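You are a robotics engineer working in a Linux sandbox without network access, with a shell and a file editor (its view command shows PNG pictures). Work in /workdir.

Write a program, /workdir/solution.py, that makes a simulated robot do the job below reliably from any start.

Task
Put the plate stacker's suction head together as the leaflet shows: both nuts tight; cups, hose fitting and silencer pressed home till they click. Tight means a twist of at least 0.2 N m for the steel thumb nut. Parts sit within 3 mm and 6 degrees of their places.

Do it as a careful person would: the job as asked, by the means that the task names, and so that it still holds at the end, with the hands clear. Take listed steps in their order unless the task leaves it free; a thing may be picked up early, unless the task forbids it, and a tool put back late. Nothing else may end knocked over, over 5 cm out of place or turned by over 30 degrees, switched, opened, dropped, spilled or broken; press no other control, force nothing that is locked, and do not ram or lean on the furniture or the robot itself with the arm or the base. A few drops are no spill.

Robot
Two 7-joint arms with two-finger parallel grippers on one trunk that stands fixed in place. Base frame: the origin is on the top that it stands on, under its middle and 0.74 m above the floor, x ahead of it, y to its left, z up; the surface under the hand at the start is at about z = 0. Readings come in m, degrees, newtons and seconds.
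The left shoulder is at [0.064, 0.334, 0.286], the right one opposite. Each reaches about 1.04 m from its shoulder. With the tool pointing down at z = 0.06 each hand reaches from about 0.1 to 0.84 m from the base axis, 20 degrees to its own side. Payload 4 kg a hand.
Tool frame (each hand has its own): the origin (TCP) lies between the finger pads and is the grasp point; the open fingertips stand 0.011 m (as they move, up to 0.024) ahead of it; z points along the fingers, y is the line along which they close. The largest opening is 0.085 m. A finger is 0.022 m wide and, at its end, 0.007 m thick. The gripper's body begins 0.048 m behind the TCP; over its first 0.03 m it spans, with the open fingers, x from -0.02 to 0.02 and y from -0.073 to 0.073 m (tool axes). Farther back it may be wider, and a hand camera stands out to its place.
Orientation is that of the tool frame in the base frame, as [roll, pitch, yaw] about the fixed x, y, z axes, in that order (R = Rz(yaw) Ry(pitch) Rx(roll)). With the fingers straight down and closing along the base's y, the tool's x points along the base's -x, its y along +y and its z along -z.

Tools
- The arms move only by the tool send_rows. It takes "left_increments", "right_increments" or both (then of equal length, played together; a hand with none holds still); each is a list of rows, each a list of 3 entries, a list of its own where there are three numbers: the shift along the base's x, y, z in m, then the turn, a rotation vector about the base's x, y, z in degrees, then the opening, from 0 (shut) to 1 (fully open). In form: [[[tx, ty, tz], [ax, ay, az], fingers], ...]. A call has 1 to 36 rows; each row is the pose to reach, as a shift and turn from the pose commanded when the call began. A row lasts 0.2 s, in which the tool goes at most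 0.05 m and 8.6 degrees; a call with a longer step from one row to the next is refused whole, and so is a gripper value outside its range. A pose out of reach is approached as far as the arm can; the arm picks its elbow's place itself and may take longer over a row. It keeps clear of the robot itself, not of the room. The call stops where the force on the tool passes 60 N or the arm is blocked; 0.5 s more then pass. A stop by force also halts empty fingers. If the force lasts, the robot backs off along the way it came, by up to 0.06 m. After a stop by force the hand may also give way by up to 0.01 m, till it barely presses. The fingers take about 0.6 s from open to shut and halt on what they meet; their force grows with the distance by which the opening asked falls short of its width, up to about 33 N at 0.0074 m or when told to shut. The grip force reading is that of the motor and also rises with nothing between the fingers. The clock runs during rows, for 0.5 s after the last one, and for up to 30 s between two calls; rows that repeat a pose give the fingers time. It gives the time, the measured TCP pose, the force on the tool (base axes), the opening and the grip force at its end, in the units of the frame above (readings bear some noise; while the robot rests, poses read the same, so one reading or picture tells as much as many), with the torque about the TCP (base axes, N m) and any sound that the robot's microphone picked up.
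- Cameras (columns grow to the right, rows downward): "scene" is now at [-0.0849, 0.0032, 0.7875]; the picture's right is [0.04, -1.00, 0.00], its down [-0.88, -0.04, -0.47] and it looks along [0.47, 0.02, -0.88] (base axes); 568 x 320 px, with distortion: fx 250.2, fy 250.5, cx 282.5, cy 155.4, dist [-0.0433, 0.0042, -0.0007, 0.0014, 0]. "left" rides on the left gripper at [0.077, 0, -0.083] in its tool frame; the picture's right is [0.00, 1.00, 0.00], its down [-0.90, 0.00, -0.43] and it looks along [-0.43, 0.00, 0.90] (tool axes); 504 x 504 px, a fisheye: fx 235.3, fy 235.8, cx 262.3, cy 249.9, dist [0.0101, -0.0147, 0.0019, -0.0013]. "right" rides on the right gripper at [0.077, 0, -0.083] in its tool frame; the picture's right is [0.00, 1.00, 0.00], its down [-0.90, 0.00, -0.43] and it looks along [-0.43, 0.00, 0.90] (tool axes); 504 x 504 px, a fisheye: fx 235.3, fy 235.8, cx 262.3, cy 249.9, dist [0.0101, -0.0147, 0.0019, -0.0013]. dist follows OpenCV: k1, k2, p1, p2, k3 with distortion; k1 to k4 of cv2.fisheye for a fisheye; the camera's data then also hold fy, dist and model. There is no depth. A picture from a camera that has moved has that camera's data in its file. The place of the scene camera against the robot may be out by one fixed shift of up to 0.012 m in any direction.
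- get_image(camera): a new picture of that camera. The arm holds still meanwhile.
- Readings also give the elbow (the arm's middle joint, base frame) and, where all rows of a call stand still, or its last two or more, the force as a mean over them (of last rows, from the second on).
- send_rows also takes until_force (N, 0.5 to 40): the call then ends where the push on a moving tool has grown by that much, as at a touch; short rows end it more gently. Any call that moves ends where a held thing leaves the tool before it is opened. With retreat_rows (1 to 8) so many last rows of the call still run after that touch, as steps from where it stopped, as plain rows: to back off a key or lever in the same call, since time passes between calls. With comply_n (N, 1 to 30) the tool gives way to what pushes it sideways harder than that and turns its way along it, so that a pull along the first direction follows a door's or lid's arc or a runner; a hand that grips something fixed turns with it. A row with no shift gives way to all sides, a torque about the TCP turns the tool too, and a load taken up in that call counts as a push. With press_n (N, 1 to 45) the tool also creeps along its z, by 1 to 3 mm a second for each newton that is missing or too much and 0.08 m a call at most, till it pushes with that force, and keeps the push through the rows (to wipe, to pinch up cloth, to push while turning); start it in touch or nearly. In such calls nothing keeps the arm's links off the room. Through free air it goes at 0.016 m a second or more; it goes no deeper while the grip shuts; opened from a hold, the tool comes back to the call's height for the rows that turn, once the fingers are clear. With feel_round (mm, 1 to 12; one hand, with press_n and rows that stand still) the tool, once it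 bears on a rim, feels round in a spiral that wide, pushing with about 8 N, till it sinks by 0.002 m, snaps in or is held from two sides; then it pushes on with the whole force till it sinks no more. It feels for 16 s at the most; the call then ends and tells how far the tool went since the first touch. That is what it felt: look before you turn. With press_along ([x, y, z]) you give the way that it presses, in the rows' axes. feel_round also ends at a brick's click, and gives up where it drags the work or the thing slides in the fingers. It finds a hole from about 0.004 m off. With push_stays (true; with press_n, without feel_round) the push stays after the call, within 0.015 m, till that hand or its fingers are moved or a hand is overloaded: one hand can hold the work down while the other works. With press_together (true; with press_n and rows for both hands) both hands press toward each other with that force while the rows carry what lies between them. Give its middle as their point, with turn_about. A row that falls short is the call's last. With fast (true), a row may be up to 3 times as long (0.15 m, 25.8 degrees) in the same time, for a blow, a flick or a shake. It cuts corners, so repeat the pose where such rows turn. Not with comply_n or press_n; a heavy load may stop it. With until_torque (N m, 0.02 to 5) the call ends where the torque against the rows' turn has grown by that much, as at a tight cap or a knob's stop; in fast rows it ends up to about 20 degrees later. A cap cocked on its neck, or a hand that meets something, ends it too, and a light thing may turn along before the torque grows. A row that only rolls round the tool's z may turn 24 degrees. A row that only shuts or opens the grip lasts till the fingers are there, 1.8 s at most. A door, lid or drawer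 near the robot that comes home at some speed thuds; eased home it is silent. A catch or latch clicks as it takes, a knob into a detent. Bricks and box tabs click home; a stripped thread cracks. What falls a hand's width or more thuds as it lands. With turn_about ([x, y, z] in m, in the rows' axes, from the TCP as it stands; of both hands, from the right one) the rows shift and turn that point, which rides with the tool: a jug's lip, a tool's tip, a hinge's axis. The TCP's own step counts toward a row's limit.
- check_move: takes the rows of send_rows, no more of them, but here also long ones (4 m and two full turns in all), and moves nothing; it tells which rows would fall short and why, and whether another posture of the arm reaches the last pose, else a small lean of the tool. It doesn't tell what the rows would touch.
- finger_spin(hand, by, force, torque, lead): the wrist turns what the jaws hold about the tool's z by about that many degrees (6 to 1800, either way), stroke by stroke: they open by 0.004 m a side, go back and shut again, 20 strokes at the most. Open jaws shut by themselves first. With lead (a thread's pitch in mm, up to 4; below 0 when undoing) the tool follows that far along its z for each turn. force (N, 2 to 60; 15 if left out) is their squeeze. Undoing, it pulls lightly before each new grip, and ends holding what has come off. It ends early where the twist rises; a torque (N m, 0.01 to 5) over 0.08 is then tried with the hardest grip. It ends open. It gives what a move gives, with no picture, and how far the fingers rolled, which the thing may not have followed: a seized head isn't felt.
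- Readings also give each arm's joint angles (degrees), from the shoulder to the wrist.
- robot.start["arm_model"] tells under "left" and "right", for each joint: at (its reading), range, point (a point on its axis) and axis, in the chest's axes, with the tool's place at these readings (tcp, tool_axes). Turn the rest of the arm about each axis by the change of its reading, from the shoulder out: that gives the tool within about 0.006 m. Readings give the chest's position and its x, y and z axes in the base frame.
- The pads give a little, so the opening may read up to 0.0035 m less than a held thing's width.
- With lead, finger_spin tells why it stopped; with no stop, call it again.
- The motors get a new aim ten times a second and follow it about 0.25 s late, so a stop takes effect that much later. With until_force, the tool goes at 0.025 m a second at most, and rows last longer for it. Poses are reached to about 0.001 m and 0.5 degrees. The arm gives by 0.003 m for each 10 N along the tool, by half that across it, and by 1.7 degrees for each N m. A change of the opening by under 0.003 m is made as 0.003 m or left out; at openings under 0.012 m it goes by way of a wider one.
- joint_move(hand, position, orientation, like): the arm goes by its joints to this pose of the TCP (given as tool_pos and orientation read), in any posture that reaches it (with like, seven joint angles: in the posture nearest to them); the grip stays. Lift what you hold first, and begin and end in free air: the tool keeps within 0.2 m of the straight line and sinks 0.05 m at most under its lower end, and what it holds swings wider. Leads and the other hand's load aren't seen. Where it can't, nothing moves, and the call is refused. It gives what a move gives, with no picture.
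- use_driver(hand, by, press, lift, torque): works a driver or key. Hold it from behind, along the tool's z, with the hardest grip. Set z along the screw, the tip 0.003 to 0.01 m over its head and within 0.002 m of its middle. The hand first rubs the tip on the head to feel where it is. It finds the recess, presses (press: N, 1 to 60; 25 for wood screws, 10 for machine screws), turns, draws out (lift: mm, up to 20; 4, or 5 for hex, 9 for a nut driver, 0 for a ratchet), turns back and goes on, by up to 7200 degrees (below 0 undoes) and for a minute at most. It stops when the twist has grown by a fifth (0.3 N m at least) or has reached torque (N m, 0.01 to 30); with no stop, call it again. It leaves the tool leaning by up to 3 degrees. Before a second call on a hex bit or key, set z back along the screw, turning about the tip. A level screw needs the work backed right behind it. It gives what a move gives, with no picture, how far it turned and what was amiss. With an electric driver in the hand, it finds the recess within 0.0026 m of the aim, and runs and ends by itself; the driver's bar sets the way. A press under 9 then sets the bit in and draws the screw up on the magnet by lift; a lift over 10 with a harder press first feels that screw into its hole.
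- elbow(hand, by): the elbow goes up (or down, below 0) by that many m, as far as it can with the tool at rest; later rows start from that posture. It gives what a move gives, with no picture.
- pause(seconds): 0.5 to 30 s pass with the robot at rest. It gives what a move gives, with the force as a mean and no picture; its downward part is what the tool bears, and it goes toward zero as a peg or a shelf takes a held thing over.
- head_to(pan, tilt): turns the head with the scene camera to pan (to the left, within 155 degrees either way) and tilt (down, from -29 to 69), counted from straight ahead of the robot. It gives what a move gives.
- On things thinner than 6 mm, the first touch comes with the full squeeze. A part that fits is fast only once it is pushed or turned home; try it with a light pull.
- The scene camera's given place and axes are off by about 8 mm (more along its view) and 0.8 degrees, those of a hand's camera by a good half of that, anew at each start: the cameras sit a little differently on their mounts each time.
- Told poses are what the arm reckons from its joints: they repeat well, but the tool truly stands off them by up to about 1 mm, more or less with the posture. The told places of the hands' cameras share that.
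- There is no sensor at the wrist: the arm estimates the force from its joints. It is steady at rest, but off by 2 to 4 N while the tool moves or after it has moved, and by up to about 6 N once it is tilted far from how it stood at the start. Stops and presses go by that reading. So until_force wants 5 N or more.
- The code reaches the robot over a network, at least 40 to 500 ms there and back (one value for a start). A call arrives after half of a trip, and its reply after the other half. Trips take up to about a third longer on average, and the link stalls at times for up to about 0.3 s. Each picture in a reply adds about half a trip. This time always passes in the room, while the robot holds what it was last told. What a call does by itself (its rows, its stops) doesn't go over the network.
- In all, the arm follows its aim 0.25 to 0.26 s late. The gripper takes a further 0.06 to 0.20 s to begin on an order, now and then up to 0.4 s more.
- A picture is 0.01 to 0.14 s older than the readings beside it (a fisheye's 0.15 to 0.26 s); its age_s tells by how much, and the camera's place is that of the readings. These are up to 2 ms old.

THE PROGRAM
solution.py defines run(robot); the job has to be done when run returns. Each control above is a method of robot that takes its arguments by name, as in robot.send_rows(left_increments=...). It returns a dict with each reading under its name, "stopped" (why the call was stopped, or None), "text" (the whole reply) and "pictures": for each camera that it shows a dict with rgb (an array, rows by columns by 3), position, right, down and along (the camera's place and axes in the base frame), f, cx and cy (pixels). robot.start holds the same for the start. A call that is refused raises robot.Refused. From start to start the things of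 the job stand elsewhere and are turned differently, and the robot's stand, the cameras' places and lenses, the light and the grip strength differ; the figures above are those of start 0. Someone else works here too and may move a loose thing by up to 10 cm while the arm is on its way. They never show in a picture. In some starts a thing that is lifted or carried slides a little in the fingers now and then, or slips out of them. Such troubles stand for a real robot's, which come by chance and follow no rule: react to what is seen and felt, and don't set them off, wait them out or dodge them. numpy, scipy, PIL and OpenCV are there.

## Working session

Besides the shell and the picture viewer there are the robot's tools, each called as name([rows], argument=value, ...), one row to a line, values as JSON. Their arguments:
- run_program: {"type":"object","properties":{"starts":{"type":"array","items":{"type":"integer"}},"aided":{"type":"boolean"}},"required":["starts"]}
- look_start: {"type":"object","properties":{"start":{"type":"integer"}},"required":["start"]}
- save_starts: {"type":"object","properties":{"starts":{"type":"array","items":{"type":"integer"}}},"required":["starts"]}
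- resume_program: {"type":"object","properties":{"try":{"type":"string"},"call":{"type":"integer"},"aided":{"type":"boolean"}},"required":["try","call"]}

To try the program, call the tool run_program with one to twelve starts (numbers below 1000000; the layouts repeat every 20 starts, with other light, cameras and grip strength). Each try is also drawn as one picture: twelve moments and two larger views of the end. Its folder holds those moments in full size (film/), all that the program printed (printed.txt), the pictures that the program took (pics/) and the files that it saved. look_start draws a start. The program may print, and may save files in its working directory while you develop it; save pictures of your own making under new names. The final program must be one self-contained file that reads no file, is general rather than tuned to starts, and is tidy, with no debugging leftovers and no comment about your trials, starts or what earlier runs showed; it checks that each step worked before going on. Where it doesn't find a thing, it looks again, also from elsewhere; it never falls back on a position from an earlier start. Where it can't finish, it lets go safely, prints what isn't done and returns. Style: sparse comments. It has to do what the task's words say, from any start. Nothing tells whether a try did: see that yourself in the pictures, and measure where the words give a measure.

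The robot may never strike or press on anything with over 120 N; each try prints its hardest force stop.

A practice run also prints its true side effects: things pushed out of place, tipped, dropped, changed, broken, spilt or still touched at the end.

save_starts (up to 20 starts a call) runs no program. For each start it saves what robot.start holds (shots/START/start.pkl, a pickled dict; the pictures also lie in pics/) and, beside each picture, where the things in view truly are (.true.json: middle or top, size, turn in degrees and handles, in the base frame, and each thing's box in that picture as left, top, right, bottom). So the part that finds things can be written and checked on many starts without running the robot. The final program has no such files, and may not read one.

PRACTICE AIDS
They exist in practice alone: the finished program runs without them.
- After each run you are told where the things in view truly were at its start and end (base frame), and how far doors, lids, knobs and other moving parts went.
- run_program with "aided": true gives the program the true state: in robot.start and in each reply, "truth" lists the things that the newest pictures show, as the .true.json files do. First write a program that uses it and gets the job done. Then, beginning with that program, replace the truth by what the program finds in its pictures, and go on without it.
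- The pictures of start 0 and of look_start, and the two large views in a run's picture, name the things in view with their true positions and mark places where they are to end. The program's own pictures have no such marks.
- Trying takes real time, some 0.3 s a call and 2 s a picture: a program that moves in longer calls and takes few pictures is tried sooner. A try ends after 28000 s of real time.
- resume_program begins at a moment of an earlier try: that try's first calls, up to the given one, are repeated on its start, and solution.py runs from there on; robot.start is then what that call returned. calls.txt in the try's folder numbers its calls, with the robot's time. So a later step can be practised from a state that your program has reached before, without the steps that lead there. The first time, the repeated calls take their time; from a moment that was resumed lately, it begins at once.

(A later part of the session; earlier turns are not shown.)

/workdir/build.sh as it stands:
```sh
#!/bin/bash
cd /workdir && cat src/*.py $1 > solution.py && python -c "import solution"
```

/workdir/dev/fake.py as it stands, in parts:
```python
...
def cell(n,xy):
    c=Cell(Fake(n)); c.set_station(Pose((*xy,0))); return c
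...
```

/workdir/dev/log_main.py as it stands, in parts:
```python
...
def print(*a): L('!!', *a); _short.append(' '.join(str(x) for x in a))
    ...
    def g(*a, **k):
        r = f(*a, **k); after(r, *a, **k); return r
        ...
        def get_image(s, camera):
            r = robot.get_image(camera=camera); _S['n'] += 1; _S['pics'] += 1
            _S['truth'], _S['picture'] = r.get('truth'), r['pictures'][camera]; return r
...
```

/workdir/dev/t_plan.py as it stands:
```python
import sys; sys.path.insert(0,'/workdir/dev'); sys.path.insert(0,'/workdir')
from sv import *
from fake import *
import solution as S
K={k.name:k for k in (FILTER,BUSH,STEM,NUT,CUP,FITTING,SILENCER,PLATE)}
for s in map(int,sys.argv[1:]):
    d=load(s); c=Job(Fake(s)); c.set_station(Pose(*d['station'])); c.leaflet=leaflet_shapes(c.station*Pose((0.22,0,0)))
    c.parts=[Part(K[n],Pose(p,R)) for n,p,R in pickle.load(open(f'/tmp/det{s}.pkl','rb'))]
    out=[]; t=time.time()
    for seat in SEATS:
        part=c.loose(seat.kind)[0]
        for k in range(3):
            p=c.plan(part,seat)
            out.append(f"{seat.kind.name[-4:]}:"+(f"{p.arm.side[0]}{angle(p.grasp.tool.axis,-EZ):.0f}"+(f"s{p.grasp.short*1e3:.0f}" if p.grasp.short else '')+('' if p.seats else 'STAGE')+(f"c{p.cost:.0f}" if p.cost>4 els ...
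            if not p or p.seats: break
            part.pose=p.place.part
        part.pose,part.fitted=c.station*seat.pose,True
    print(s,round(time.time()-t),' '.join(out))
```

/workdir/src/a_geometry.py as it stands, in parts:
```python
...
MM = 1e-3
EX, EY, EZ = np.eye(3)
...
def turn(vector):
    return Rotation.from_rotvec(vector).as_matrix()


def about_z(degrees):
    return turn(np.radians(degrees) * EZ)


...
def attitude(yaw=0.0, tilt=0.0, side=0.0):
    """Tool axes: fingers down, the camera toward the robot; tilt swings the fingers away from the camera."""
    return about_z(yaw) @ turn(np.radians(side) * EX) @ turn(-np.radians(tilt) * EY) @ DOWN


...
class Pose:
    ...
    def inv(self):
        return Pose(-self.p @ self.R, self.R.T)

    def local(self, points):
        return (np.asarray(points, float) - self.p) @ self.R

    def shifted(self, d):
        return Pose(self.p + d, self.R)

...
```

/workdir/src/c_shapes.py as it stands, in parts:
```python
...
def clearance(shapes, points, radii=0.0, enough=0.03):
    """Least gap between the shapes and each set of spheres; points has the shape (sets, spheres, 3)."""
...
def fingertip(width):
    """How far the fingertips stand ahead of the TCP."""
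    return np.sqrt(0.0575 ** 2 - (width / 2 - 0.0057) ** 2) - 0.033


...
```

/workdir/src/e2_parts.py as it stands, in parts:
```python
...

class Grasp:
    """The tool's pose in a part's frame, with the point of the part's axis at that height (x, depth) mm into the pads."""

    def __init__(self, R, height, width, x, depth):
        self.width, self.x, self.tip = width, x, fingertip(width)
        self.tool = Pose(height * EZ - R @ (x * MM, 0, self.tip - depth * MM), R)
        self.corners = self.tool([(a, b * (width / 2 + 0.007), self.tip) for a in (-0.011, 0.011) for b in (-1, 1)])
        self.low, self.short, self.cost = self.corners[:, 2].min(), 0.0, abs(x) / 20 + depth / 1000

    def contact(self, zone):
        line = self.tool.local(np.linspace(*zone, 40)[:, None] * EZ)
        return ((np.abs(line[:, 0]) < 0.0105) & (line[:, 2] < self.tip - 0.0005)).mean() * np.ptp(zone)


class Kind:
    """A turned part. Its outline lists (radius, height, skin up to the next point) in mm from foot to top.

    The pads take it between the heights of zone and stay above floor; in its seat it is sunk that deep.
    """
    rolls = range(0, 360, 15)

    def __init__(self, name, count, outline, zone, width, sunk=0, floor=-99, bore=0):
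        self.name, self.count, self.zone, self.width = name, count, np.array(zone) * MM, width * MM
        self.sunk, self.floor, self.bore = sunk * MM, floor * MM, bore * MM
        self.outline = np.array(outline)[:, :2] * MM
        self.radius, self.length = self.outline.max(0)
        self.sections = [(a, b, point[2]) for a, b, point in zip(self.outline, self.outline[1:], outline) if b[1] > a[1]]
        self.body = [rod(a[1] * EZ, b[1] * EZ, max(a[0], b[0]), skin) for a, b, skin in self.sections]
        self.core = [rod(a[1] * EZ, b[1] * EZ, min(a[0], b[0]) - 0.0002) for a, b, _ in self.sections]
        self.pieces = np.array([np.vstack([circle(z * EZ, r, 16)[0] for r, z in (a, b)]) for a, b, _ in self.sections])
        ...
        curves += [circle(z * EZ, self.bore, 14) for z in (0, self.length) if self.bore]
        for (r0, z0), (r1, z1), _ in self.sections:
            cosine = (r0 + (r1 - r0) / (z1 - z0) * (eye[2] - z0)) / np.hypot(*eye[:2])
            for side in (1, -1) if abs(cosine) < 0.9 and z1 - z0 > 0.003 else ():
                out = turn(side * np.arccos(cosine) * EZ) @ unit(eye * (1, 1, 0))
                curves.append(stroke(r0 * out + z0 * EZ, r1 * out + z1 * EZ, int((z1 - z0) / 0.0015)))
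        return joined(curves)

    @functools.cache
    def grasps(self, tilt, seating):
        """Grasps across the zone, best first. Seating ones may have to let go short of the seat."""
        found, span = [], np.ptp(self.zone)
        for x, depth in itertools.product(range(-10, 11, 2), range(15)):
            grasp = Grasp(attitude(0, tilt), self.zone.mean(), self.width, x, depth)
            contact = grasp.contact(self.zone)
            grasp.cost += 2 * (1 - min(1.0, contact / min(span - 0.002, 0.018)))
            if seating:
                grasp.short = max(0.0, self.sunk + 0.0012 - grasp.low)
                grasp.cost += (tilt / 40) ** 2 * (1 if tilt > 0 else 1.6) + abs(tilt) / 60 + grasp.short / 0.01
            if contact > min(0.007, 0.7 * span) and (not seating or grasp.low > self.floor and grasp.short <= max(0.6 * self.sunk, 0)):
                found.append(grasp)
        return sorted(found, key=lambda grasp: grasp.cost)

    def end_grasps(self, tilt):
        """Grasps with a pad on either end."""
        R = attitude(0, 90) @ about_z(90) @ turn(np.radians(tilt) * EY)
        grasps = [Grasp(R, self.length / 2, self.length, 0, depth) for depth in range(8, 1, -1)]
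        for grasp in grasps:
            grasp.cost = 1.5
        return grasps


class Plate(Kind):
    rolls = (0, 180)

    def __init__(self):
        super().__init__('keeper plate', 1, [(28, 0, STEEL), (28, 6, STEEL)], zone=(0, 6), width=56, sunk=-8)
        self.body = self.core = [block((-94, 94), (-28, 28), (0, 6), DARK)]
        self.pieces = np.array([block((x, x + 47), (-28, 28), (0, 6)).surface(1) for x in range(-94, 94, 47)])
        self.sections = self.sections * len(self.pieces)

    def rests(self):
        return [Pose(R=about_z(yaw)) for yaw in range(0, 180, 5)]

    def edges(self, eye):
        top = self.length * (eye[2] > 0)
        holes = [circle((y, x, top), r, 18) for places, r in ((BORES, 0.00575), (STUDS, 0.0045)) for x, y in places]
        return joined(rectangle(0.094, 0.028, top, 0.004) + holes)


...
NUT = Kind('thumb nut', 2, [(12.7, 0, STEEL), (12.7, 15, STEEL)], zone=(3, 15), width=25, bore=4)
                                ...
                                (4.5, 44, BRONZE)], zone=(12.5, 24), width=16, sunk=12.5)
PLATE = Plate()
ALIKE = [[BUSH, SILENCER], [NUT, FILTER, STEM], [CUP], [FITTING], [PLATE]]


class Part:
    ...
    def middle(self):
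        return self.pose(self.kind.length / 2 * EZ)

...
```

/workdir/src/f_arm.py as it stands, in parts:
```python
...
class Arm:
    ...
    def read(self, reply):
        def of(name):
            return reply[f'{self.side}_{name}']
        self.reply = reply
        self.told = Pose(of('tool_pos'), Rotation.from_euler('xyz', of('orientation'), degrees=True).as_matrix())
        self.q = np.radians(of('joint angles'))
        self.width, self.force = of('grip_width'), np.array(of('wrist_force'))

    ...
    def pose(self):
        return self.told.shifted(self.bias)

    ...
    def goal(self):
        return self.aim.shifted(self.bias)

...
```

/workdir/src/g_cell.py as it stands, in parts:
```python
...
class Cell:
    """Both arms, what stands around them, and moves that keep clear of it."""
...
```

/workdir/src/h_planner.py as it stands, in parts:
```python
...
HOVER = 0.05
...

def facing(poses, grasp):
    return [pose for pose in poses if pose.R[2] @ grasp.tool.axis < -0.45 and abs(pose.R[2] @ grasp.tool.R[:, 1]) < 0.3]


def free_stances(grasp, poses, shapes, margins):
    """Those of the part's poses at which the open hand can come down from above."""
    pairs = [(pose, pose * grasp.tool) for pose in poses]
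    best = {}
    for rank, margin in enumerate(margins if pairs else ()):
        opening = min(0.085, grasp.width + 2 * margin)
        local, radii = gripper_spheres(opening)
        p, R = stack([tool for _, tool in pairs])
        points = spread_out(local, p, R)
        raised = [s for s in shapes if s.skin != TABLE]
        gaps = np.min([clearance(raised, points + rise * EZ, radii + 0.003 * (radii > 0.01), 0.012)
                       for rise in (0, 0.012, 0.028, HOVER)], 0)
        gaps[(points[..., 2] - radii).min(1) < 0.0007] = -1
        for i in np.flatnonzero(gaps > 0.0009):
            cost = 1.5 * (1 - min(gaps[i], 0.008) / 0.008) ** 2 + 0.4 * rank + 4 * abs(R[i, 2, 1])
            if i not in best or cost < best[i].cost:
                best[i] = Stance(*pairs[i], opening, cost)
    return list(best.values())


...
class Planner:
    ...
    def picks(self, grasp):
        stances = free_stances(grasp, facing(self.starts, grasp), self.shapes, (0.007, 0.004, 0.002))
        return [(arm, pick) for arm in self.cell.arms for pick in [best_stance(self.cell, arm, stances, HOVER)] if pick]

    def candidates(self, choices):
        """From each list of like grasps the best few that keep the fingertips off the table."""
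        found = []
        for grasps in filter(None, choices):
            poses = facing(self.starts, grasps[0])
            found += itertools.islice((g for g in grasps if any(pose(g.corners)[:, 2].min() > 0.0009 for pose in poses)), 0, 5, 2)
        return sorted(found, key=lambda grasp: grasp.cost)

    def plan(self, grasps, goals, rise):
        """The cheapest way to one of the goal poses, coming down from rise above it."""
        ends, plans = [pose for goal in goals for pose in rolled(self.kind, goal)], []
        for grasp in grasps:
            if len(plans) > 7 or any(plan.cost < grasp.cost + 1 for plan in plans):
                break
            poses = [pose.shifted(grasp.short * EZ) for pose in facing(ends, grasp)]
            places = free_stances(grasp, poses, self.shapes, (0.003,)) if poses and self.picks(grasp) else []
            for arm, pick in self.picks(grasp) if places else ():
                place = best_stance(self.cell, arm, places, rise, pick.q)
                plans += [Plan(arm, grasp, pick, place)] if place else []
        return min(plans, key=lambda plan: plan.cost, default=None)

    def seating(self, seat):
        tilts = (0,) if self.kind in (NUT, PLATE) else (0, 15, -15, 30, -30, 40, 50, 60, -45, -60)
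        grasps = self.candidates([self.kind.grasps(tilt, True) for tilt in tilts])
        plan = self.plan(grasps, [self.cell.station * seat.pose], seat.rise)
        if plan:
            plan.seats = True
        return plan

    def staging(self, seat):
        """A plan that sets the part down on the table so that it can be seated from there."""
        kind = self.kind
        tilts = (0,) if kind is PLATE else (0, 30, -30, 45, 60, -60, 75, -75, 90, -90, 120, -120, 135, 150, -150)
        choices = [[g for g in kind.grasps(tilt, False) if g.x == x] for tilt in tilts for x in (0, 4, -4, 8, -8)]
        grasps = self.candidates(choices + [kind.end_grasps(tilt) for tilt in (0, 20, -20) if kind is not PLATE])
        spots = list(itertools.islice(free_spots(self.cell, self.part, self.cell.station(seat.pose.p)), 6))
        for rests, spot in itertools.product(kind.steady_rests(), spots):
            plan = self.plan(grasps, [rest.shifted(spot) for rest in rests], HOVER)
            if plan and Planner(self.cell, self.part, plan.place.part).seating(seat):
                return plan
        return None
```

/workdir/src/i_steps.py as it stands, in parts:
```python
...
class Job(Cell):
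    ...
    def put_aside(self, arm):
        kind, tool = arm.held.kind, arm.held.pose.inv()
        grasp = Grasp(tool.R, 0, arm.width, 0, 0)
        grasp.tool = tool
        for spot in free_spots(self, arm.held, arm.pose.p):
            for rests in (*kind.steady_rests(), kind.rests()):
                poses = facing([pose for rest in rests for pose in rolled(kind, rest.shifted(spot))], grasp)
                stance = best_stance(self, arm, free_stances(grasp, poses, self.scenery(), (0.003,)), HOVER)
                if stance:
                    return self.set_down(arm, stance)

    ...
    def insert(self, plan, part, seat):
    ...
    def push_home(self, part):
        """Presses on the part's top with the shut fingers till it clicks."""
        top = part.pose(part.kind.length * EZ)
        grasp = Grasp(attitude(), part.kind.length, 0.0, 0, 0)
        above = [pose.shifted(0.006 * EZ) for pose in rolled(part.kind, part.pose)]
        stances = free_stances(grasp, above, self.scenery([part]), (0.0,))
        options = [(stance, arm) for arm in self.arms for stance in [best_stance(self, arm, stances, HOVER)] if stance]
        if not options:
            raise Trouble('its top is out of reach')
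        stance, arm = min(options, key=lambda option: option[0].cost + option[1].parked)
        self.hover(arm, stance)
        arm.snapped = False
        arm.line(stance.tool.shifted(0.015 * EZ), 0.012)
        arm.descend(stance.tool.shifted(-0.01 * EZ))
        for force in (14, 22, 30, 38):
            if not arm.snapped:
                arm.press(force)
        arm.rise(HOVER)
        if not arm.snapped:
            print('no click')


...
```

```bash
cd /workdir && python - <<'E'
def sub(f,a,b):
    s=open(f).read(); assert s.count(a)==1,(f,a,s.count(a)); open(f,'w').write(s.replace(a,b))
s=open('src/e2_parts.py').read()
i,j=s.index('class Grasp:'),s.index('class Kind:')
s=s[:i]+'''class Grasp:
    """The tool's pose in a part's frame and the part's width between the pads."""

    def __init__(self, tool, width, cost=0.0):
        self.tool, self.width, self.cost, self.short = tool, width, cost, 0.0
        self.corners = tool([(a, b * (width / 2 + 0.007), fingertip(width)) for a in (-0.011, 0.011) for b in (-1, 1)])
        self.low = self.corners[:, 2].min()


def tool_at(R, height, width, x, depth):
    """The tool's pose that has this height of a part's axis depth mm into the pads and x mm off their middle."""
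    return Pose(height * EZ - R @ (x * MM, 0, fingertip(width) - depth * MM), R)


def between_pads(tool, width, heights):
    line = tool.local(heights[:, None] * EZ)
    return (np.abs(line[:, 0]) < 0.0105) & (line[:, 2] < fingertip(width) - 0.0005)


'''+s[j:]
i,j=s.index('    @functools.cache\n    def grasps'),s.index('class Plate(Kind)')
s=s[:i]+'''    @functools.cache
    def seating_grasps(self):
        """Per tilt a list of grasps across the zone, best first. Some have to let go short of the seat."""
        choices, span = [], np.ptp(self.zone)
        for tilt in self.tilts:
            found = []
            for x, depth in itertools.product(range(-10, 11, 2), range(15)):
                grasp = Grasp(tool_at(attitude(0, tilt), self.zone.mean(), self.width, x, depth), self.width)
                contact = between_pads(grasp.tool, self.width, np.linspace(*self.zone, 40)).mean() * span
                grasp.short = max(0.0, self.sunk + 0.0012 - grasp.low)
                grasp.cost = ((tilt / 50) ** 2 * (1 if tilt > 0 else 1.6) + abs(tilt) / 50 + grasp.short / 0.008 + abs(x) / 20
                              + 2 * (1 - min(1.0, contact / min(span - 0.002, 0.018))) + depth / 1000)
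                if contact > min(0.007, 0.7 * span) and grasp.low > self.floor and grasp.short <= max(0.6 * self.sunk, 0):
                    found.append(grasp)
            choices.append(sorted(found, key=lambda grasp: grasp.cost))
        return choices

    @functools.cache
    def staging_grasps(self):
        """Lists of grasps anywhere across the part or on its ends, for setting it down again."""
        choices, heights = [], np.arange(0.0005, self.length, 0.001)
        radii = np.interp(heights, self.outline[:, 1], self.outline[:, 0])
        for tilt, height in itertools.product((0, 30, 45, 60, 75, 90, 105, 120, 135, 150, -30, -60, -90, -120, -150), heights[3::4]):
            R, found = attitude(0, tilt), []
            for depth in range(10, 0, -1):
                held = radii[between_pads(tool_at(R, height, self.width, 0, depth), self.width, heights)]
                contact, width = (held > held.max() - 0.001).sum(), 2 * held.max()
                if contact > 5:
                    cost = 2 * (1 - min(1.0, contact / 9)) + 100 * (self.width - width) + 20 * abs(height - self.zone.mean())
                    found.append(Grasp(tool_at(R, height, width, 0, depth), width, max(cost, 0) + 0.01 * abs(depth - 6)))
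            choices.append(sorted(found, key=lambda grasp: grasp.cost))
        for lean in (0, 20, -20):
            R = attitude(0, 90) @ about_z(90) @ turn(np.radians(lean) * EY)
            choices.append([Grasp(tool_at(R, self.length / 2, self.length, 0, depth), self.length, 1.2) for depth in range(8, 1, -1)])
        return choices


'''+s[j:]
s=s.replace("    rolls = range(0, 360, 15)\n","    rolls = range(0, 360, 15)\n    tilts = (0, 15, -15, 30, -30, 40, 50, 60, -45, -60)\n")
s=s.replace("    rolls = (0, 180)\n","    rolls, tilts = (0, 180), (0,)\n")
s=s.replace('''        return [Pose(R=about_z(yaw)) for yaw in range(0, 180, 5)]
''','''        return [Pose(R=about_z(yaw)) for yaw in range(0, 180, 5)]

    def staging_grasps(self):
        return self.seating_grasps()
''')
s=s.replace("PLATE = Plate()\n","PLATE = Plate()\nNUT.tilts = (0,)\n")
open('src/e2_parts.py','w').write(s)
f='src/h_planner.py'
sub(f,'''def facing(poses, grasp):
    return [pose for pose in poses if pose.R[2] @ grasp.tool.axis < -0.45 and abs(pose.R[2] @ grasp.tool.R[:, 1]) < 0.3]
''','''def leanings(poses, grasp):
    """The cost of the hand's lean for each pose of the part; inf where it leans too far."""
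    _, y, z = (np.array([pose.R[2] for pose in poses]) @ grasp.tool.R).T
    return np.where((z < -0.45) & (np.abs(y) < 0.3), 1.5 * (1 + z) + 4 * np.abs(y), np.inf)


def facing(poses, grasp):
    return [poses[i] for i in np.flatnonzero(np.isfinite(leanings(poses, grasp)))]
''')
sub(f,'''        gaps = np.min([clearance(raised, points + rise * EZ, radii + 0.003 * (radii > 0.01), 0.012)
                       for rise in (0, 0.012, 0.028, HOVER)], 0)
        gaps[(points[..., 2] - radii).min(1) < 0.0007] = -1
        for i in np.flatnonzero(gaps > 0.0009):
            cost = 1.5 * (1 - min(gaps[i], 0.008) / 0.008) ** 2 + 0.4 * rank + 4 * abs(R[i, 2, 1])
''','''        gaps = np.array([clearance(raised, points + rise * EZ, radii + 0.003 * (radii > 0.01), 0.012)
                         for rise in (0, 0.006, 0.016, 0.03, HOVER)])
        for i in np.flatnonzero((gaps.min(0) > 0.0009) & ((points[..., 2] - radii).min(1) > 0.0007)):
            cost = 1.5 * (1 - min(gaps[1:, i].min() / 0.007, 1)) ** 2 + 0.4 * rank + leanings(poses[i:i + 1], grasp)[0]
''')
sub(f,'''        for grasps in filter(None, choices):
            poses = facing(self.starts, grasps[0])
            found += itertools.islice((g for g in grasps if any(pose(g.corners)[:, 2].min() > 0.0009 for pose in poses)), 0, 5, 2)
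        return sorted(found, key=lambda grasp: grasp.cost)
''','''        for grasps in filter(None, choices):
            poses = facing(self.starts, grasps[0])
            found += itertools.islice((g for g in grasps if any(pose(g.corners)[:, 2].min() > 0.0009 for pose in poses)), 0, 5, 2)
        return found
''')
sub(f,'''        for grasp in grasps:
            if len(plans) > 7 or any(plan.cost < grasp.cost + 1 for plan in plans):
                break
''','''        least = {grasp: grasp.cost + leanings(self.starts, grasp).min() + leanings(ends, grasp).min() for grasp in grasps}
        for grasp in sorted(grasps, key=least.get):
            if len(plans) > 9 or np.isinf(least[grasp]) or any(plan.cost < least[grasp] + 0.8 for plan in plans):
                break
''')
sub(f,'if poses and self.picks(grasp) else','if self.picks(grasp) else')
sub(f,'''        tilts = (0,) if self.kind in (NUT, PLATE) else (0, 15, -15, 30, -30, 40, 50, 60, -45, -60)
        grasps = self.candidates([self.kind.grasps(tilt, True) for tilt in tilts])
        plan = self.plan(grasps, [self.cell.station * seat.pose], seat.rise)
''','''        plan = self.plan(self.candidates(self.kind.seating_grasps()), [self.cell.station * seat.pose], seat.rise)
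''')
s=open(f).read()
i,j=s.index("        kind = self.kind\n        tilts"),s.index("        spots = list(")
s=s[:i]+"        grasps = self.candidates(self.kind.staging_grasps())\n"+s[j:].replace("product(kind.steady","product(self.kind.steady")
open(f,'w').write(s)
sub('src/i_steps.py','''        kind, tool = arm.held.kind, arm.held.pose.inv()
        grasp = Grasp(tool.R, 0, arm.width, 0, 0)
        grasp.tool = tool
''','''        kind, grasp = arm.held.kind, Grasp(arm.held.pose.inv(), arm.width)
''')
sub('src/i_steps.py','''        top = part.pose(part.kind.length * EZ)
        grasp = Grasp(attitude(), part.kind.length, 0.0, 0, 0)
''','''        grasp = Grasp(tool_at(attitude(), part.kind.length, 0.0, 0, 0), 0.0)
''')
E
./build.sh dev/log_main.py;  dev/par.sh dev/t_plan.py "0 2 3 4 6 7" "8 10 11 14 15"
```

```text
0 15 lter:r0 bush:r0 bush:r0 bush:r0 bush:l90STAGE bush:l50s6c5 stem:r0 stem:r0 stem:r0 stem:r0 late:r0  nut:r0  nut:r30STAGE  nut:l0  cup:l0  cup:r15  cup:r15  cup:r0 ting:r50c5 ncer:r30s6
2 11 lter:l0 bush:l0 bush:l0 bush:r0 bush:r15s2 stem:r0 stem:r0 stem:l0 stem:l0 late:l0  nut:r0  nut:r30STAGE  nut:l0  cup:l0  cup:l0  cup:l0  cup:l0 ting:l40 ncer:l90STAGE ncer:l30s5c5
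3 19 lter:l0 bush:l0 bush:l0 bush:l30s1 bush:l0 stem:r0 stem:r0 stem:r0 stem:r0 late:r0  nut:r0  nut:r0  cup:l0  cup:r15  cup:r15  cup:r0 ting:l90STAGE ting:l50c4 ncer:l90STAGE ncer:l30s5c6
4 24 lter:r0 bush:r0 bush:l0 bush:l0 bush:r75STAGE bush:r50s3c4 stem:r0 stem:r0 stem:l0 stem:l0 late:l0  nut:l0  nut:r0  cup:l0  cup:l0  cup:l0  cup:l0 ting:r90STAGE ting:l60c5 ncer:l90STAGE ncer:l40s7c4
6 8 lter:l0 bush:r0 bush:l0 bush:r15s2 bush:l0 stem:r0 stem:r0 stem:r0 stem:r0 late:l0  nut:l0  nut:r30STAGE  nut:l0  cup:l0  cup:l0  cup:l0  cup:l0 ting:l60c5 ncer:l40s7c4
7 12 lter:l0 bush:l0 bush:l30s6 bush:l0 bush:l15s2 stem:l0 stem:l0 stem:l0 stem:l15 late:l0  nut:r30STAGE  nut:l0  nut:r0STAGE  nut:l0  cup:r0  cup:r15  cup:r15  cup:r15 ting:r60c4 ncer:r90STAGE ncer:r30s5c4
8 9 lter:l0 bush:l0 bush:l0 bush:l0 bush:r0 stem:r0 stem:r0 stem:r0 stem:r0 late:l0  nut:l0  nut:r0  cup:l0  cup:l0  cup:l0  cup:l0 ting:r30 ncer:l105STAGE ncer:r30s5c4
10 7 lter:l0 bush:l0 bush:l0 bush:r15s2 bush:l0 stem:r0 stem:r0 stem:r0 stem:r0 late:l0  nut:l0  nut:l30STAGE  nut:l0  cup:l0  cup:l0  cup:l15  cup:r15 ting:r30 ncer:r30s7c4
11 8 lter:l15 bush:l50s3c4 bush:r0 bush:l0 bush:r15s2 stem:r0 stem:r0 stem:r0 stem:r0 late:l0  nut:l0  nut:r0  cup:l0  cup:l0  cup:l0  cup:l0 ting:r50c5 ncer:r30s6
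14 9 lter:r15 bush:l0 bush:l0 bush:r0 bush:l0 stem:r0 stem:r0 stem:r0 stem:r0 late:r0  nut:l0  nut:r30STAGE  nut:l0  cup:r15  cup:r0  cup:l0  cup:r15 ting:r30c4 ncer:r40s7c5
15 16 lter:l0 bush:l0 bush:r0 bush:l0 bush:l0 stem:r0 stem:r0 stem:r0 stem:r0 late:l0  nut:l30STAGE  nut:l0  nut:r0  cup:l0  cup:l0  cup:l15  cup:r15 ting:l60c5 ncer:l90STAGE ncer:l30s7c5
```

run_program(starts=[10], aided=true)

```text
start 10: the program ran to its end; ended at 610 s after 283 calls; force stops 0; side effects: none; picture: runs/014_start10/film.png
truly, at the start (base frame, m): guide bush middle [0.038, 0.249, 0.016], turned -35.0 degrees; plunger stem middle [0.244, 0.253, 0.039], turned -90.0 degrees; guide bush middle [0.35, -0.007, 0.016], turned -96.0 degrees; plunger stem middle [0.244, 0.211, 0.039], turned -90.0 degrees; guide bush middle [0.433, 0.01, 0.016], turned -39.0 degrees; plunger stem middle [0.244, 0.169, 0.039], turned -90.0 degrees; guide bush middle [0.347, -0.059, 0.016], turned 100.0 degrees; plunger stem middle [0.244, 0.127, 0.039], turned -90.0 degrees; dust filter middle [0.435, -0.233, 0.019], turned -154.0 degrees; keeper plate middle [0.34, 0.17, 0.015], turned -90.0 degrees; suction cup middle [0.198, -0.307, 0.031], turned -90.0 degrees; suction cup middle [0.198, -0.349, 0.031], turned -90.0 degrees; suction cup middle [0.198, -0.391, 0.031], turned -90.0 degrees; suction cup middle [0.198, -0.433, 0.031], turned -90.0 degrees; steel thumb nut middle [0.102, -0.247, 0.008], turned -8.0 degrees; steel thumb nut middle [0.367, -0.12, 0.008], turned -133.0 degrees
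truly, at the end (base frame, m): guide bush middle [0.086, 0.087, 0.016], turned 40.0 degrees; plunger stem middle [0.244, 0.253, 0.039], turned -90.0 degrees; guide bush middle [0.257, -0.055, 0.045], turned -97.0 degrees; plunger stem middle [0.244, 0.211, 0.039], turned -90.0 degrees; guide bush middle [0.223, -0.054, 0.045], turned 36.0 degrees; plunger stem middle [0.244, 0.169, 0.039], turned -90.0 degrees; guide bush middle [0.257, -0.126, 0.045], turned 128.0 degrees; plunger stem middle [0.244, 0.127, 0.039], turned -90.0 degrees; dust filter middle [0.239, -0.09, 0.047], turned -79.0 degrees; keeper plate middle [0.34, 0.17, 0.015], turned -90.0 degrees; suction cup middle [0.198, -0.307, 0.031], turned -90.0 degrees; suction cup middle [0.198, -0.349, 0.031], turned -90.0 degrees; suction cup middle [0.198, -0.391, 0.031], turned -90.0 degrees; suction cup middle [0.198, -0.433, 0.031], turned -90.0 degrees; steel thumb nut middle [0.102, -0.247, 0.008], turned -8.0 degrees; steel thumb nut middle [0.367, -0.12, 0.008], turned -133.0 degrees
guide bush: stopped (right hand): the held thing left the tool; the commanded pose is now the measured one
guide bush: the fingers met something on the way down
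guide bush: the fingers met something on the way down
guide bush: the fingers met something on the way down
guide bush: the fingers met something on the way down
guide bush: the fingers met something on the way down
guide bush: the fingers met something on the way down
guide bush: the fingers met something on the way down
guide bush: the fingers met something on the way down
guide bush: the fingers met something on the way down
Stopped: the guide bush could not be fitted.
Not done: guide bush, plunger stem, plunger stem, plunger stem, plunger stem, keeper plate, thumb nut, thumb nut, suction cup, suction cup, suction cup, suction cup, hose fitting, silencer. | calls 283 real 444 cpu 116
```

```bash
cd /workdir && grep -n '==' runs/014_start10/log.txt | head; sed -n '/^station/,$p' runs/014_start10/log.txt | cut -c1-190 | head -125
```

```text
18:== dust filter [0.0, 0.0, 28.0] cpu 16
36:== guide bush [17.0, 36.0, 29.0] cpu 18
65:== guide bush [17.0, -36.0, 29.0] cpu 22
83:== guide bush [-17.0, 36.0, 29.0] cpu 23
101:== guide bush [-17.0, -36.0, 29.0] cpu 25
station [239.7, -89.6, 0.0] [[0.0, 0.0, -0.1], [0.2, 0.6, 0.3]] Counter({'plunger stem': 4, 'guide bush': 3, 'suction cup': 3, 'thumb nut': 2, 'keeper plate': 1, 'dust filter': 1, 'hose fitt
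== dust filter [0.0, 0.0, 28.0] cpu 16
   plan right seats True tilt 0 short 0.0 low 27.0 open 36 cost 0.2
  c37 t98 r send_rows  p[-0.2, -19.4, 170.4] F[-1.0, -1.0, -0.0] w36.4 
  c39 pic 10 right
   measured dust filter [195.4, -143.1, 19.0] tilt 0 share 0.53 truth-belief [-0.2, -0.3, -0.0] tilt 0
   plan right seats True tilt 0 short 0.0 low 27.0 open 36 cost 0.1
  c41 t105 r send_rows  p[195.6, -142.9, 81.0] F[-1.0, -1.0, 1.0] w36.4 
  c42 t108 r send_rows {'until_force': 10} p[195.0, -142.8, 51.1] F[-2.0, -0.0, 0.0] w36.4 
  c43 t108 r send_rows  p[195.2, -142.7, 51.5] F[-2.0, -0.0, 0.0] w36.4 
  c44 t110 r send_rows  p[195.2, -142.7, 51.5] F[-2.0, -0.0, 0.0] w21.2 
  c45 t111 r send_rows  p[194.9, -142.8, 101.5] F[-2.0, -0.0, -0.0] w21.2 
  c47 pic 11 right
   in hand truth-belief [-0.2, -0.0, -0.4] tilt 0
   bar offset [-0.7, 0.1, 0.4]
  c48 t115 r send_rows  p[-0.5, -0.7, 116.0] F[-1.0, 1.0, 1.0] w21.2 
  c49 t118 r send_rows {'until_force': 8} p[-0.8, 0.4, 79.2] F[-2.0, 1.0, 3.0] w21.2 
  c50 t120 r send_rows  p[-0.5, 0.5, 77.5] F[-2.0, -0.0, 1.0] w27.7 
  c51 t121 r send_rows  p[-1.1, -0.2, 128.2] F[-2.0, -0.0, -0.0] w27.7 
== guide bush [17.0, 36.0, 29.0] cpu 18
   plan right seats True tilt 0 short 0.0 low 24.5 open 36 cost 0.1
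  c53 t124 r send_rows  p[107.2, 33.1, 99.1] F[-0.0, -1.0, 0.0] w35.6 
  c54 pic 12 right
   measured guide bush [106.9, 31.4, 16.1] tilt 0 share 0.86 truth-belief [0.4, -0.8, -0.1] tilt 0
   plan right seats True tilt 0 short 0.0 low 24.5 open 36 cost 0.0
  c56 t128 r send_rows  p[107.0, 31.2, 78.6] F[-2.0, -2.0, 0.0] w35.6 
  c57 t131 r send_rows {'until_force': 10} p[106.6, 31.0, 48.7] F[-2.0, -2.0, 0.0] w35.6 
  c58 t132 r send_rows  p[106.8, 31.3, 49.0] F[-2.0, -2.0, 0.0] w35.6 
  c59 t133 r send_rows  p[106.8, 31.3, 49.0] F[-2.0, -2.0, 0.0] w0.0 
  c60 t134 r send_rows  p[106.8, 31.2, 48.9] F[-2.0, -2.0, 0.0] w36.0 
!! guide bush: the fingers did not close on it
  c61 t135 r send_rows  p[107.1, 31.4, 99.2] F[-2.0, -1.0, 1.0] w36.0 
   plan right seats True tilt 0 short 0.0 low 24.5 open 36 cost 0.1
  c63 pic 13 right
   measured guide bush [109.4, 84.5, 16.0] tilt 0 share 0.83 truth-belief [0.9, -1.9, -0.0] tilt 0
   plan right seats True tilt 0 short 0.0 low 24.5 open 36 cost 0.1
  c65 t140 r send_rows  p[108.9, 84.1, 78.6] F[-2.0, -0.0, 2.0] w36.0 
  c66 t142 r send_rows {'until_force': 10} p[109.3, 84.2, 48.1] F[-1.0, -2.0, 2.0] w36.0 
  c67 t143 r send_rows  p[109.3, 84.3, 48.6] F[-1.0, -2.0, 2.0] w36.0 
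  c68 t144 r send_rows  p[109.4, 84.3, 48.5] F[-1.0, -2.0, 2.0] w20.5 
  c69 t146 r send_rows  p[109.1, 84.4, 99.5] F[-0.0, 1.0, -0.0] w20.5 
  c71 pic 14 right
   in hand truth-belief [1.0, -2.2, 0.4] tilt 0
   bar offset [-0.4, 0.6, -0.1]
  c72 t148 r send_rows  p[16.5, 36.5, 112.6] F[-1.0, -0.0, -0.0] w20.5 
  c73 t152 r send_rows {'until_force': 8} p[16.6, 37.2, 77.7] F[-2.0, -1.0, 6.0] w20.5 
  c74 t154 r send_rows  p[16.6, 37.2, 77.6] F[-2.0, -0.0, 0.0] w27.7 
  c75 t155 r send_rows  p[16.2, 36.1, 125.7] F[-0.0, -1.0, 0.0] w27.7 
== guide bush [17.0, -36.0, 29.0] cpu 22
   plan right seats True tilt 0 short 0.0 low 24.5 open 36 cost 0.1
  c77 t158 r send_rows  p[177.5, -2.2, 98.4] F[-1.0, -0.0, -1.0] w36.4 
  c78 pic 15 right
   measured guide bush [177.3, -2.8, 15.5] tilt 0 share 0.85 truth-belief [0.0, -0.6, 0.5] tilt 0
   plan right seats True tilt 0 short 0.0 low 24.5 open 36 cost 0.1
  c80 t161 r send_rows  p[177.2, -3.2, 78.2] F[-2.0, -0.0, 1.0] w36.4 
  c81 t163 r send_rows {'until_force': 10} p[176.9, -2.9, 48.0] F[-1.0, -1.0, 1.0] w36.4 
  c82 t164 r send_rows  p[177.1, -2.7, 48.4] F[-1.0, -1.0, 2.0] w36.4 
  c83 t165 r send_rows  p[177.0, -2.7, 48.4] F[-1.0, -0.0, 1.0] w20.5 
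  c84 t167 r send_rows  p[177.2, -3.2, 98.4] F[-2.0, -2.0, 0.0] w20.5 
  c86 pic 16 right
   in hand truth-belief [0.2, -2.3, -1.5] tilt 1
   bar offset [-0.4, 0.6, 0.1]
  c87 t170 r send_rows  p[16.5, -35.8, 112.2] F[-1.0, -0.0, 1.0] w20.5 
  c88 t174 r send_rows {'until_force': 8} p[16.6, -35.5, 79.6] F[-2.0, -0.0, 2.0] w20.5 {'stopped': "stopped in row 13 (right hand): the force on the tool changed by as much as was asked; th
  c89 t174 r send_rows  p[16.6, -35.4, 79.5] F[-1.0, -0.0, 1.0] w28.4 
  c90 t176 r send_rows  p[16.5, -35.2, 129.5] F[-2.0, -2.0, -0.0] w28.4 
== guide bush [-17.0, 36.0, 29.0] cpu 23
   plan right seats True tilt 0 short 0.0 low 24.5 open 36 cost 0.2
  c92 t180 r send_rows  p[193.4, 102.9, 99.6] F[-0.0, -1.0, 0.0] w36.4 
  c93 pic 17 right
   measured guide bush [193.0, 100.8, 15.6] tilt 0 share 0.85 truth-belief [0.2, -1.2, 0.4] tilt 0
   plan right seats True tilt 0 short 0.0 low 24.5 open 36 cost 0.1
  c95 t182 r send_rows  p[193.0, 100.9, 78.2] F[-2.0, -2.0, 1.0] w36.4 
  c96 t185 r send_rows {'until_force': 10} p[192.8, 100.6, 48.0] F[-1.0, -2.0, 2.0] w36.4 
  c97 t186 r send_rows  p[192.8, 100.8, 48.5] F[-1.0, -2.0, 2.0] w36.4 
  c98 t187 r send_rows  p[192.8, 100.9, 48.5] F[-1.0, -2.0, 2.0] w20.5 
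  c99 t189 r send_rows  p[193.0, 100.5, 98.6] F[-1.0, -0.0, -1.0] w20.5 
  c102 pic 18 right
   in hand truth-belief [1.1, -0.7, 0.4] tilt 0
   bar offset [-0.6, -0.2, 0.1]
  c103 t195 r send_rows  p[-17.5, 35.6, 113.0] F[-1.0, -1.0, 1.0] w20.5 
  c104 t198 r send_rows {'until_force': 8} p[-17.4, 36.2, 77.4] F[-1.0, -1.0, 5.0] w20.5 
  c105 t199 r send_rows  p[-17.8, 35.2, 75.8] F[-1.0, -2.0, 2.0] w27.7 
  c106 t201 r send_rows  p[-17.7, 35.7, 125.7] F[-1.0, -1.0, 0.0] w27.7 
== guide bush [-17.0, -36.0, 29.0] cpu 25
  c108 t204 r send_rows  p[-32.0, -7.8, 180.8] F[-3.0, -1.0, 2.0] w85.0 
  c109 pic 19 right
  c111 pic 20 right
  c113 pic 21 right
  c116 pic 22 right
  c118 pic 23 right
  c120 pic 24 right
   plan right seats True tilt 15 short 2.4 low 21.8 open 36 cost 2.3
  c121 t226 r send_rows  p[-172.6, 100.8, 180.6] F[-3.0, -2.0, 1.0] w36.4 
  c123 pic 25 right
   measured guide bush [-202.1, 339.4, 15.7] tilt 0 share 0.8 truth-belief [0.3, -0.8, 0.3] tilt 0
   plan right seats True tilt 15 short 2.4 low 21.8 open 36 cost 1.8
  c125 t240 r send_rows  p[-203.6, 333.3, 77.8] F[-3.0, -1.0, 0.0] w36.4 
  c126 t243 r send_rows {'until_force': 10} p[-203.4, 333.6, 47.4] F[-1.0, -2.0, 2.0] w36.4 
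  c127 t244 r send_rows  p[-203.2, 333.7, 48.1] F[-1.0, -2.0, 1.0] w36.4 
  c128 t245 r send_rows  p[-203.4, 333.7, 48.2] F[-2.0, -1.0, 0.0] w20.5 
  c129 t247 r send_rows  p[-203.7, 333.7, 98.4] F[-1.0, -2.0, 0.0] w20.5 
  c131 t252 r joint_mov  p[-79.9, 229.6, 147.7] F[-2.0, -2.0, 2.0] w0.0 {'stopped': 'stopped (right hand): the held thing left the tool; the commanded pose is now the measured one', 'heard':
!! guide bush: stopped (right hand): the held thing left the tool; the commanded pose is now the measured one
  c132 t253 r send_rows  p[-80.6, 229.4, 197.6] F[-1.0, -0.0, -0.0] w0.0 
  c134 t257 r send_rows  p[-52.1, 213.8, 180.4] F[-2.0, -0.0, -0.0] w85.3 
  c135 pic 26 right
   plan right seats False tilt 120 short 0.0 low 11.0 open 30 cost 2.7
  c136 t261 r send_rows  p[-52.1, 213.9, 180.4] F[-2.0, -0.0, -0.0] w30.2 
  c138 pic 27 right
   measured guide bush [-153.4, 177.3, 15.9] tilt 180 share 0.73 truth-belief [-0.3, -0.7, 0.1] tilt 180
   plan right seats False tilt 120 short 0.0 low 11.0 open 30 cost 2.5
  c140 t269 r send_rows  p[-140.0, 191.1, 53.3] F[-1.0, -1.0, 1.0] w30.2 
  c141 t272 r send_rows {'until_force': 10} p[-139.8, 191.7, 35.2] F[-0.0, -1.0, 5.0] w30.2 {'stopped': "stopped in row 9 (right hand): the force on the tool changed by as much as was asked;
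!! guide bush: the fingers met something on the way down
  c142 t273 r send_rows  p[-140.1, 191.0, 85.2] F[-2.0, 0.0, -0.0] w30.2 
  c144 t277 r send_rows  p[-131.1, 189.8, 155.5] F[-2.0, -0.0, 0.0] w85.3 
  c145 pic 28 right
   plan right seats True tilt 0 short 0.0 low 24.5 open 36 cost 0.5
  c146 t279 r send_rows  p[-131.1, 189.8, 155.5] F[-2.0, -0.0, 0.0] w36.4 
  c148 pic 29 right
   measured guide bush [-153.2, 176.9, 16.1] tilt 180 share 0.65 truth-belief [-0.5, -0.2, -0.1] tilt 180
   plan right seats False tilt 120 short 0.0 low 7.0 open 30 cost 2.7
  c149 t290 r send_rows  p[-152.8, 177.6, 98.9] F[-2.0, -1.0, 1.0] w30.2 
  c153 pic 30 right
```

```bash
cd /workdir && ls runs/014_start10/ runs/014_start10/film | head -40; ls runs/014_start10/pics | head -5; sed -n '125,175p' runs/014_start10/calls.txt | cut -c1-170 | head -24; grep -n 'met something' -B3 runs/014_start10/log.txt | grep -E 'until|rows  p' | cut -c1-100 | head -18; grep 'c131' runs/014_start10/log.txt
```

```text
runs/014_start10/:
calls.txt
film
film.png
keep.pkl
log.txt
pics
printed.txt
solution.py

runs/014_start10/film:
00_0s.png
01_20s.png
02_56s.png
03_79s.png
04_110s.png
05_142s.png
06_189s.png
07_240s.png
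08_305s.png
09_387s.png
10_515s.png
11_610s.png
000_left.json
000_left.png
000_right.json
000_right.png
000_scene.json
125 240.5 s send_rows
126 243.1 s send_rows
127 244.0 s send_rows
128 245.2 s send_rows
129 246.8 s send_rows
130 248.1 s joint_move
131 251.9 s joint_move
132 253.4 s send_rows
133 255.6 s joint_move
134 257.1 s send_rows
135 257.2 s get_image
136 260.8 s send_rows
137 265.4 s joint_move
138 265.5 s get_image
139 268.2 s joint_move
140 269.2 s send_rows
141 271.6 s send_rows
142 273.1 s send_rows
143 275.8 s joint_move
144 277.2 s send_rows
145 277.3 s get_image
146 278.9 s send_rows
147 285.3 s joint_move
148 285.4 s get_image
129-  c140 t269 r send_rows  p[-140.0, 191.1, 53.3] F[-1.0, -1.0, 1.0] w30.2 
130-  c141 t272 r send_rows {'until_force': 10} p[-139.8, 191.7, 35.2] F[-0.0, -1.0, 5.0] w30.2 {'st
147-  c157 t310 r send_rows  p[-139.3, 191.0, 53.6] F[-2.0, -1.0, 1.0] w30.2 
148-  c158 t312 r send_rows {'until_force': 10} p[-139.4, 191.6, 35.5] F[-2.0, 0.0, 2.0] w30.2 {'sto
165-  c174 t350 r send_rows  p[-139.2, 191.2, 53.1] F[-1.0, -1.0, 1.0] w29.5 
166-  c175 t353 r send_rows {'until_force': 10} p[-139.9, 191.5, 35.5] F[-2.0, 2.0, 0.0] w29.5 {'sto
183-  c191 t391 r send_rows  p[-139.7, 190.4, 53.1] F[-3.0, -1.0, 0.0] w29.9 
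184-  c192 t393 r send_rows {'until_force': 10} p[-139.3, 191.3, 36.0] F[-0.0, 0.0, 2.0] w29.9 {'sto
201-  c208 t431 r send_rows  p[-139.9, 191.1, 52.9] F[-2.0, -1.0, -0.0] w29.5 
202-  c209 t434 r send_rows {'until_force': 10} p[-139.3, 191.8, 35.5] F[-0.0, -1.0, 2.0] w29.5 {'st
219-  c225 t472 r send_rows  p[-139.6, 190.8, 53.3] F[-1.0, 0.0, -0.0] w29.9 
220-  c226 t474 r send_rows {'until_force': 10} p[-139.8, 191.2, 35.5] F[-2.0, -1.0, 2.0] w29.9 {'st
237-  c242 t512 r send_rows  p[-140.0, 190.6, 52.7] F[-1.0, -1.0, 0.0] w30.2 
238-  c243 t515 r send_rows {'until_force': 10} p[-139.8, 191.4, 35.8] F[0.0, -2.0, 1.0] w30.2 {'sto
255-  c259 t554 r send_rows  p[-139.9, 191.4, 53.4] F[-0.0, -0.0, -0.0] w29.9 
256-  c260 t556 r send_rows {'until_force': 10} p[-139.5, 192.2, 35.8] F[-0.0, -1.0, 0.0] w29.9 {'st
273-  c276 t594 r send_rows  p[-140.0, 191.2, 53.0] F[-1.0, 1.0, 0.0] w30.2 
274-  c277 t597 r send_rows {'until_force': 10} p[-139.4, 192.3, 35.7] F[0.0, -2.0, 2.0] w30.2 {'sto
  c131 t252 r joint_mov  p[-79.9, 229.6, 147.7] F[-2.0, -2.0, 2.0] w0.0 {'stopped': 'stopped (right hand): the held thing left the tool; the commanded pose is now the measured one', 'heard': 'thud', 'stopped (right hand)': 'the held thing left the tool; the commanded pose is now the measured one'}
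```

View /workdir/runs/014_start10/film.png

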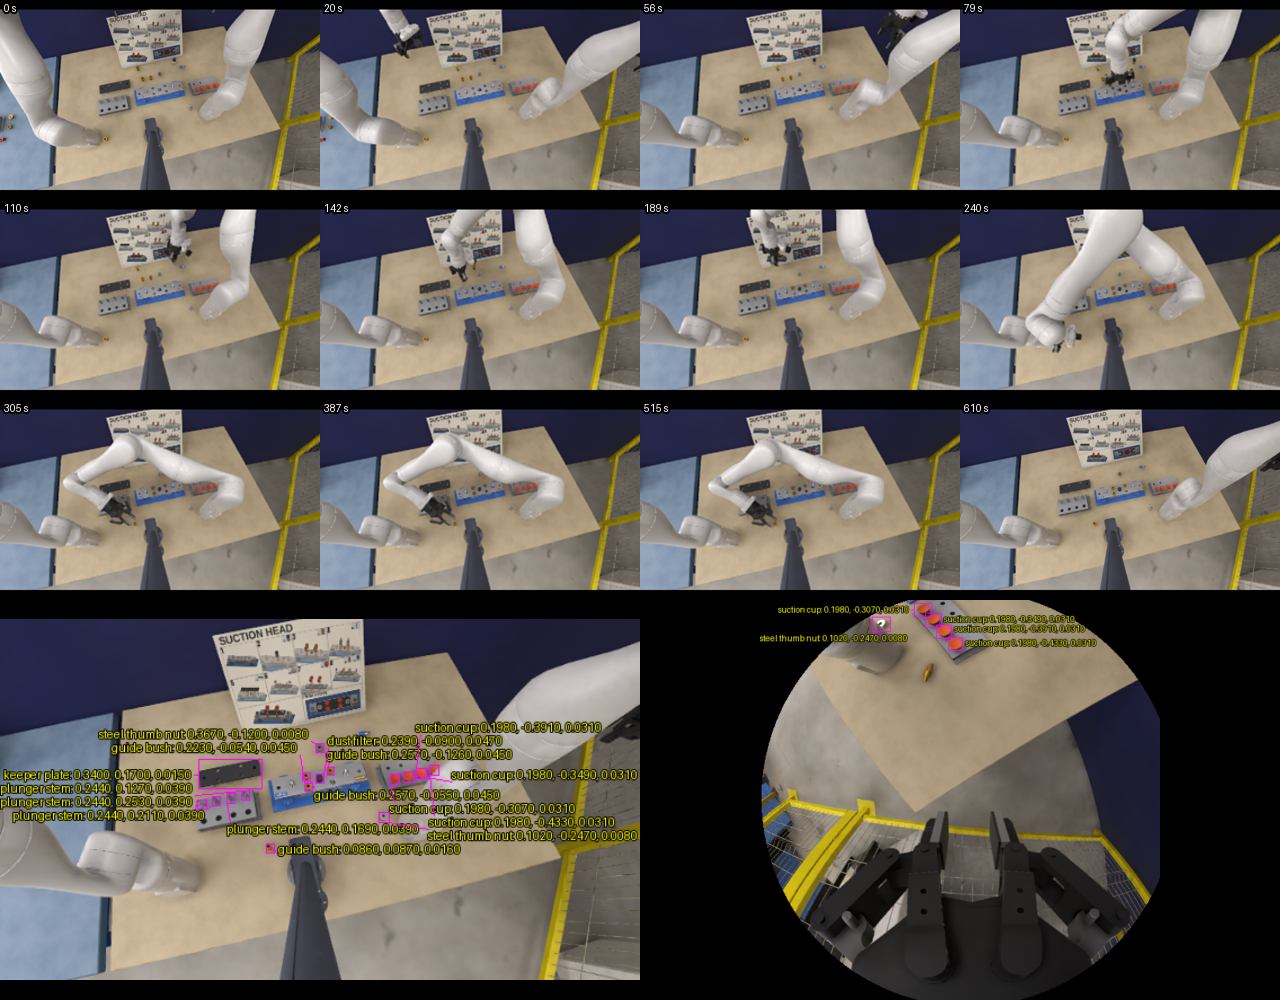

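```bash
cd /workdir && grep -E "c141|c158" runs/014_start10/log.txt | cut -c80-400; python - <<'E'
import sys; sys.path.insert(0,'dev')
from PIL import Image
import glob
a=Image.open('runs/014_start10/film/09_387s.png'); print(a.size)
fs=sorted(glob.glob('runs/014_start10/pics/*right.png')); print([f[-13:-10] for f in fs])
b=Image.open(fs[23]).rotate(180)
a=a.crop((a.width*0.05,a.height*0.05,a.width*0.6,a.height*0.9)); a=a.resize((int(a.width*504/a.height),504),Image.LANCZOS)
o=Image.new('RGB',(a.width+504,504)); o.paste(a,(0,0)); o.paste(b,(a.width,0)); o.save('/tmp/m.png')
E
```

```text
, 5.0] w30.2 {'stopped': "stopped in row 9 (right hand): the force on the tool changed by as much as was asked; the commanded pose now lies on the row's line, as far along as t", 'stopped in row 9 (right hand)': "the force on the tool changed by as much as was asked; the commanded pose now lies on the row's line, as far
 2.0] w30.2 {'stopped': "stopped in row 9 (right hand): the force on the tool changed by as much as was asked; the commanded pose now lies on the row's line, as far along as t", 'stopped in row 9 (right hand)': "the force on the tool changed by as much as was asked; the commanded pose now lies on the row's line, as far 
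(640, 400)
['000', '037', '041', '045', '049', '053', '063', '071', '082', '091', '099', '109', '117', '127', '135', '137', '139', '143', '145', '147', '151', '165', '168', '176', '180', '185', '188', '195', '199', '204', '207', '214', '218', '223', '226', '233', '236', '242', '244', '252', '255', '261', '263', '270', '274', '279', '281', '289', '292', '298', '300', '307', '310', '316', '318']
```

View /tmp/m.png

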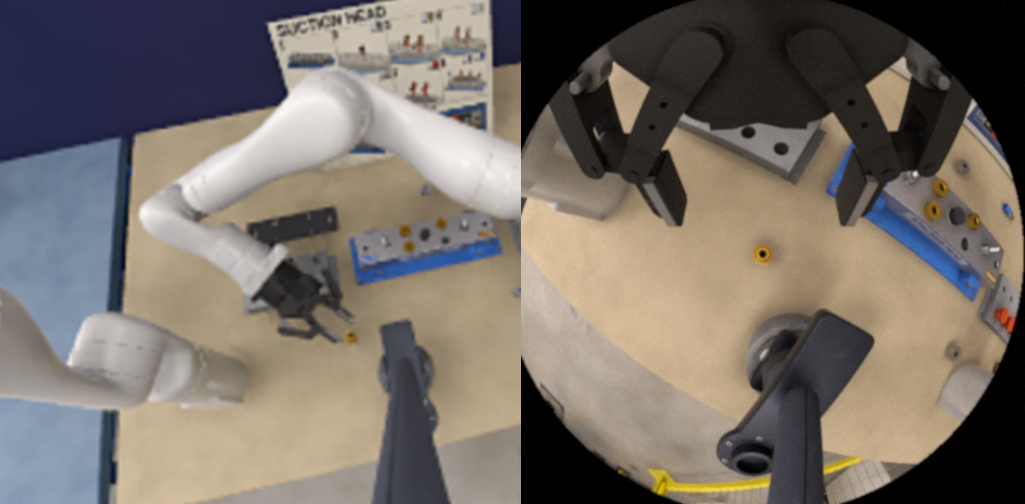

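```bash
cd /workdir && cat > dev/x_main.py <<'E'

def run(robot):
    robot.start['pictures'] = {s: robot.get_image(camera=s)['pictures'][s] for s in ('left', 'right')}
    c = Cell(robot); arm = c.arms[1]; arm.grip = arm.width / 0.085
    for k in range(9):
        r = arm.line(arm.goal.shifted(-0.003 * EZ), 0.003, hold=2)
        print(round(arm.pose.p[2] * 1e3, 1), arm.force, r['right_ft_torque'], np.degrees(arm.q).round(0), r['right_elbow'], r['stopped'])
        if np.linalg.norm(arm.force) > 20: break
    robot.get_image(camera='right'); robot.get_image(camera='scene')
E
./build.sh dev/x_main.py
```

```text
(no output)
```

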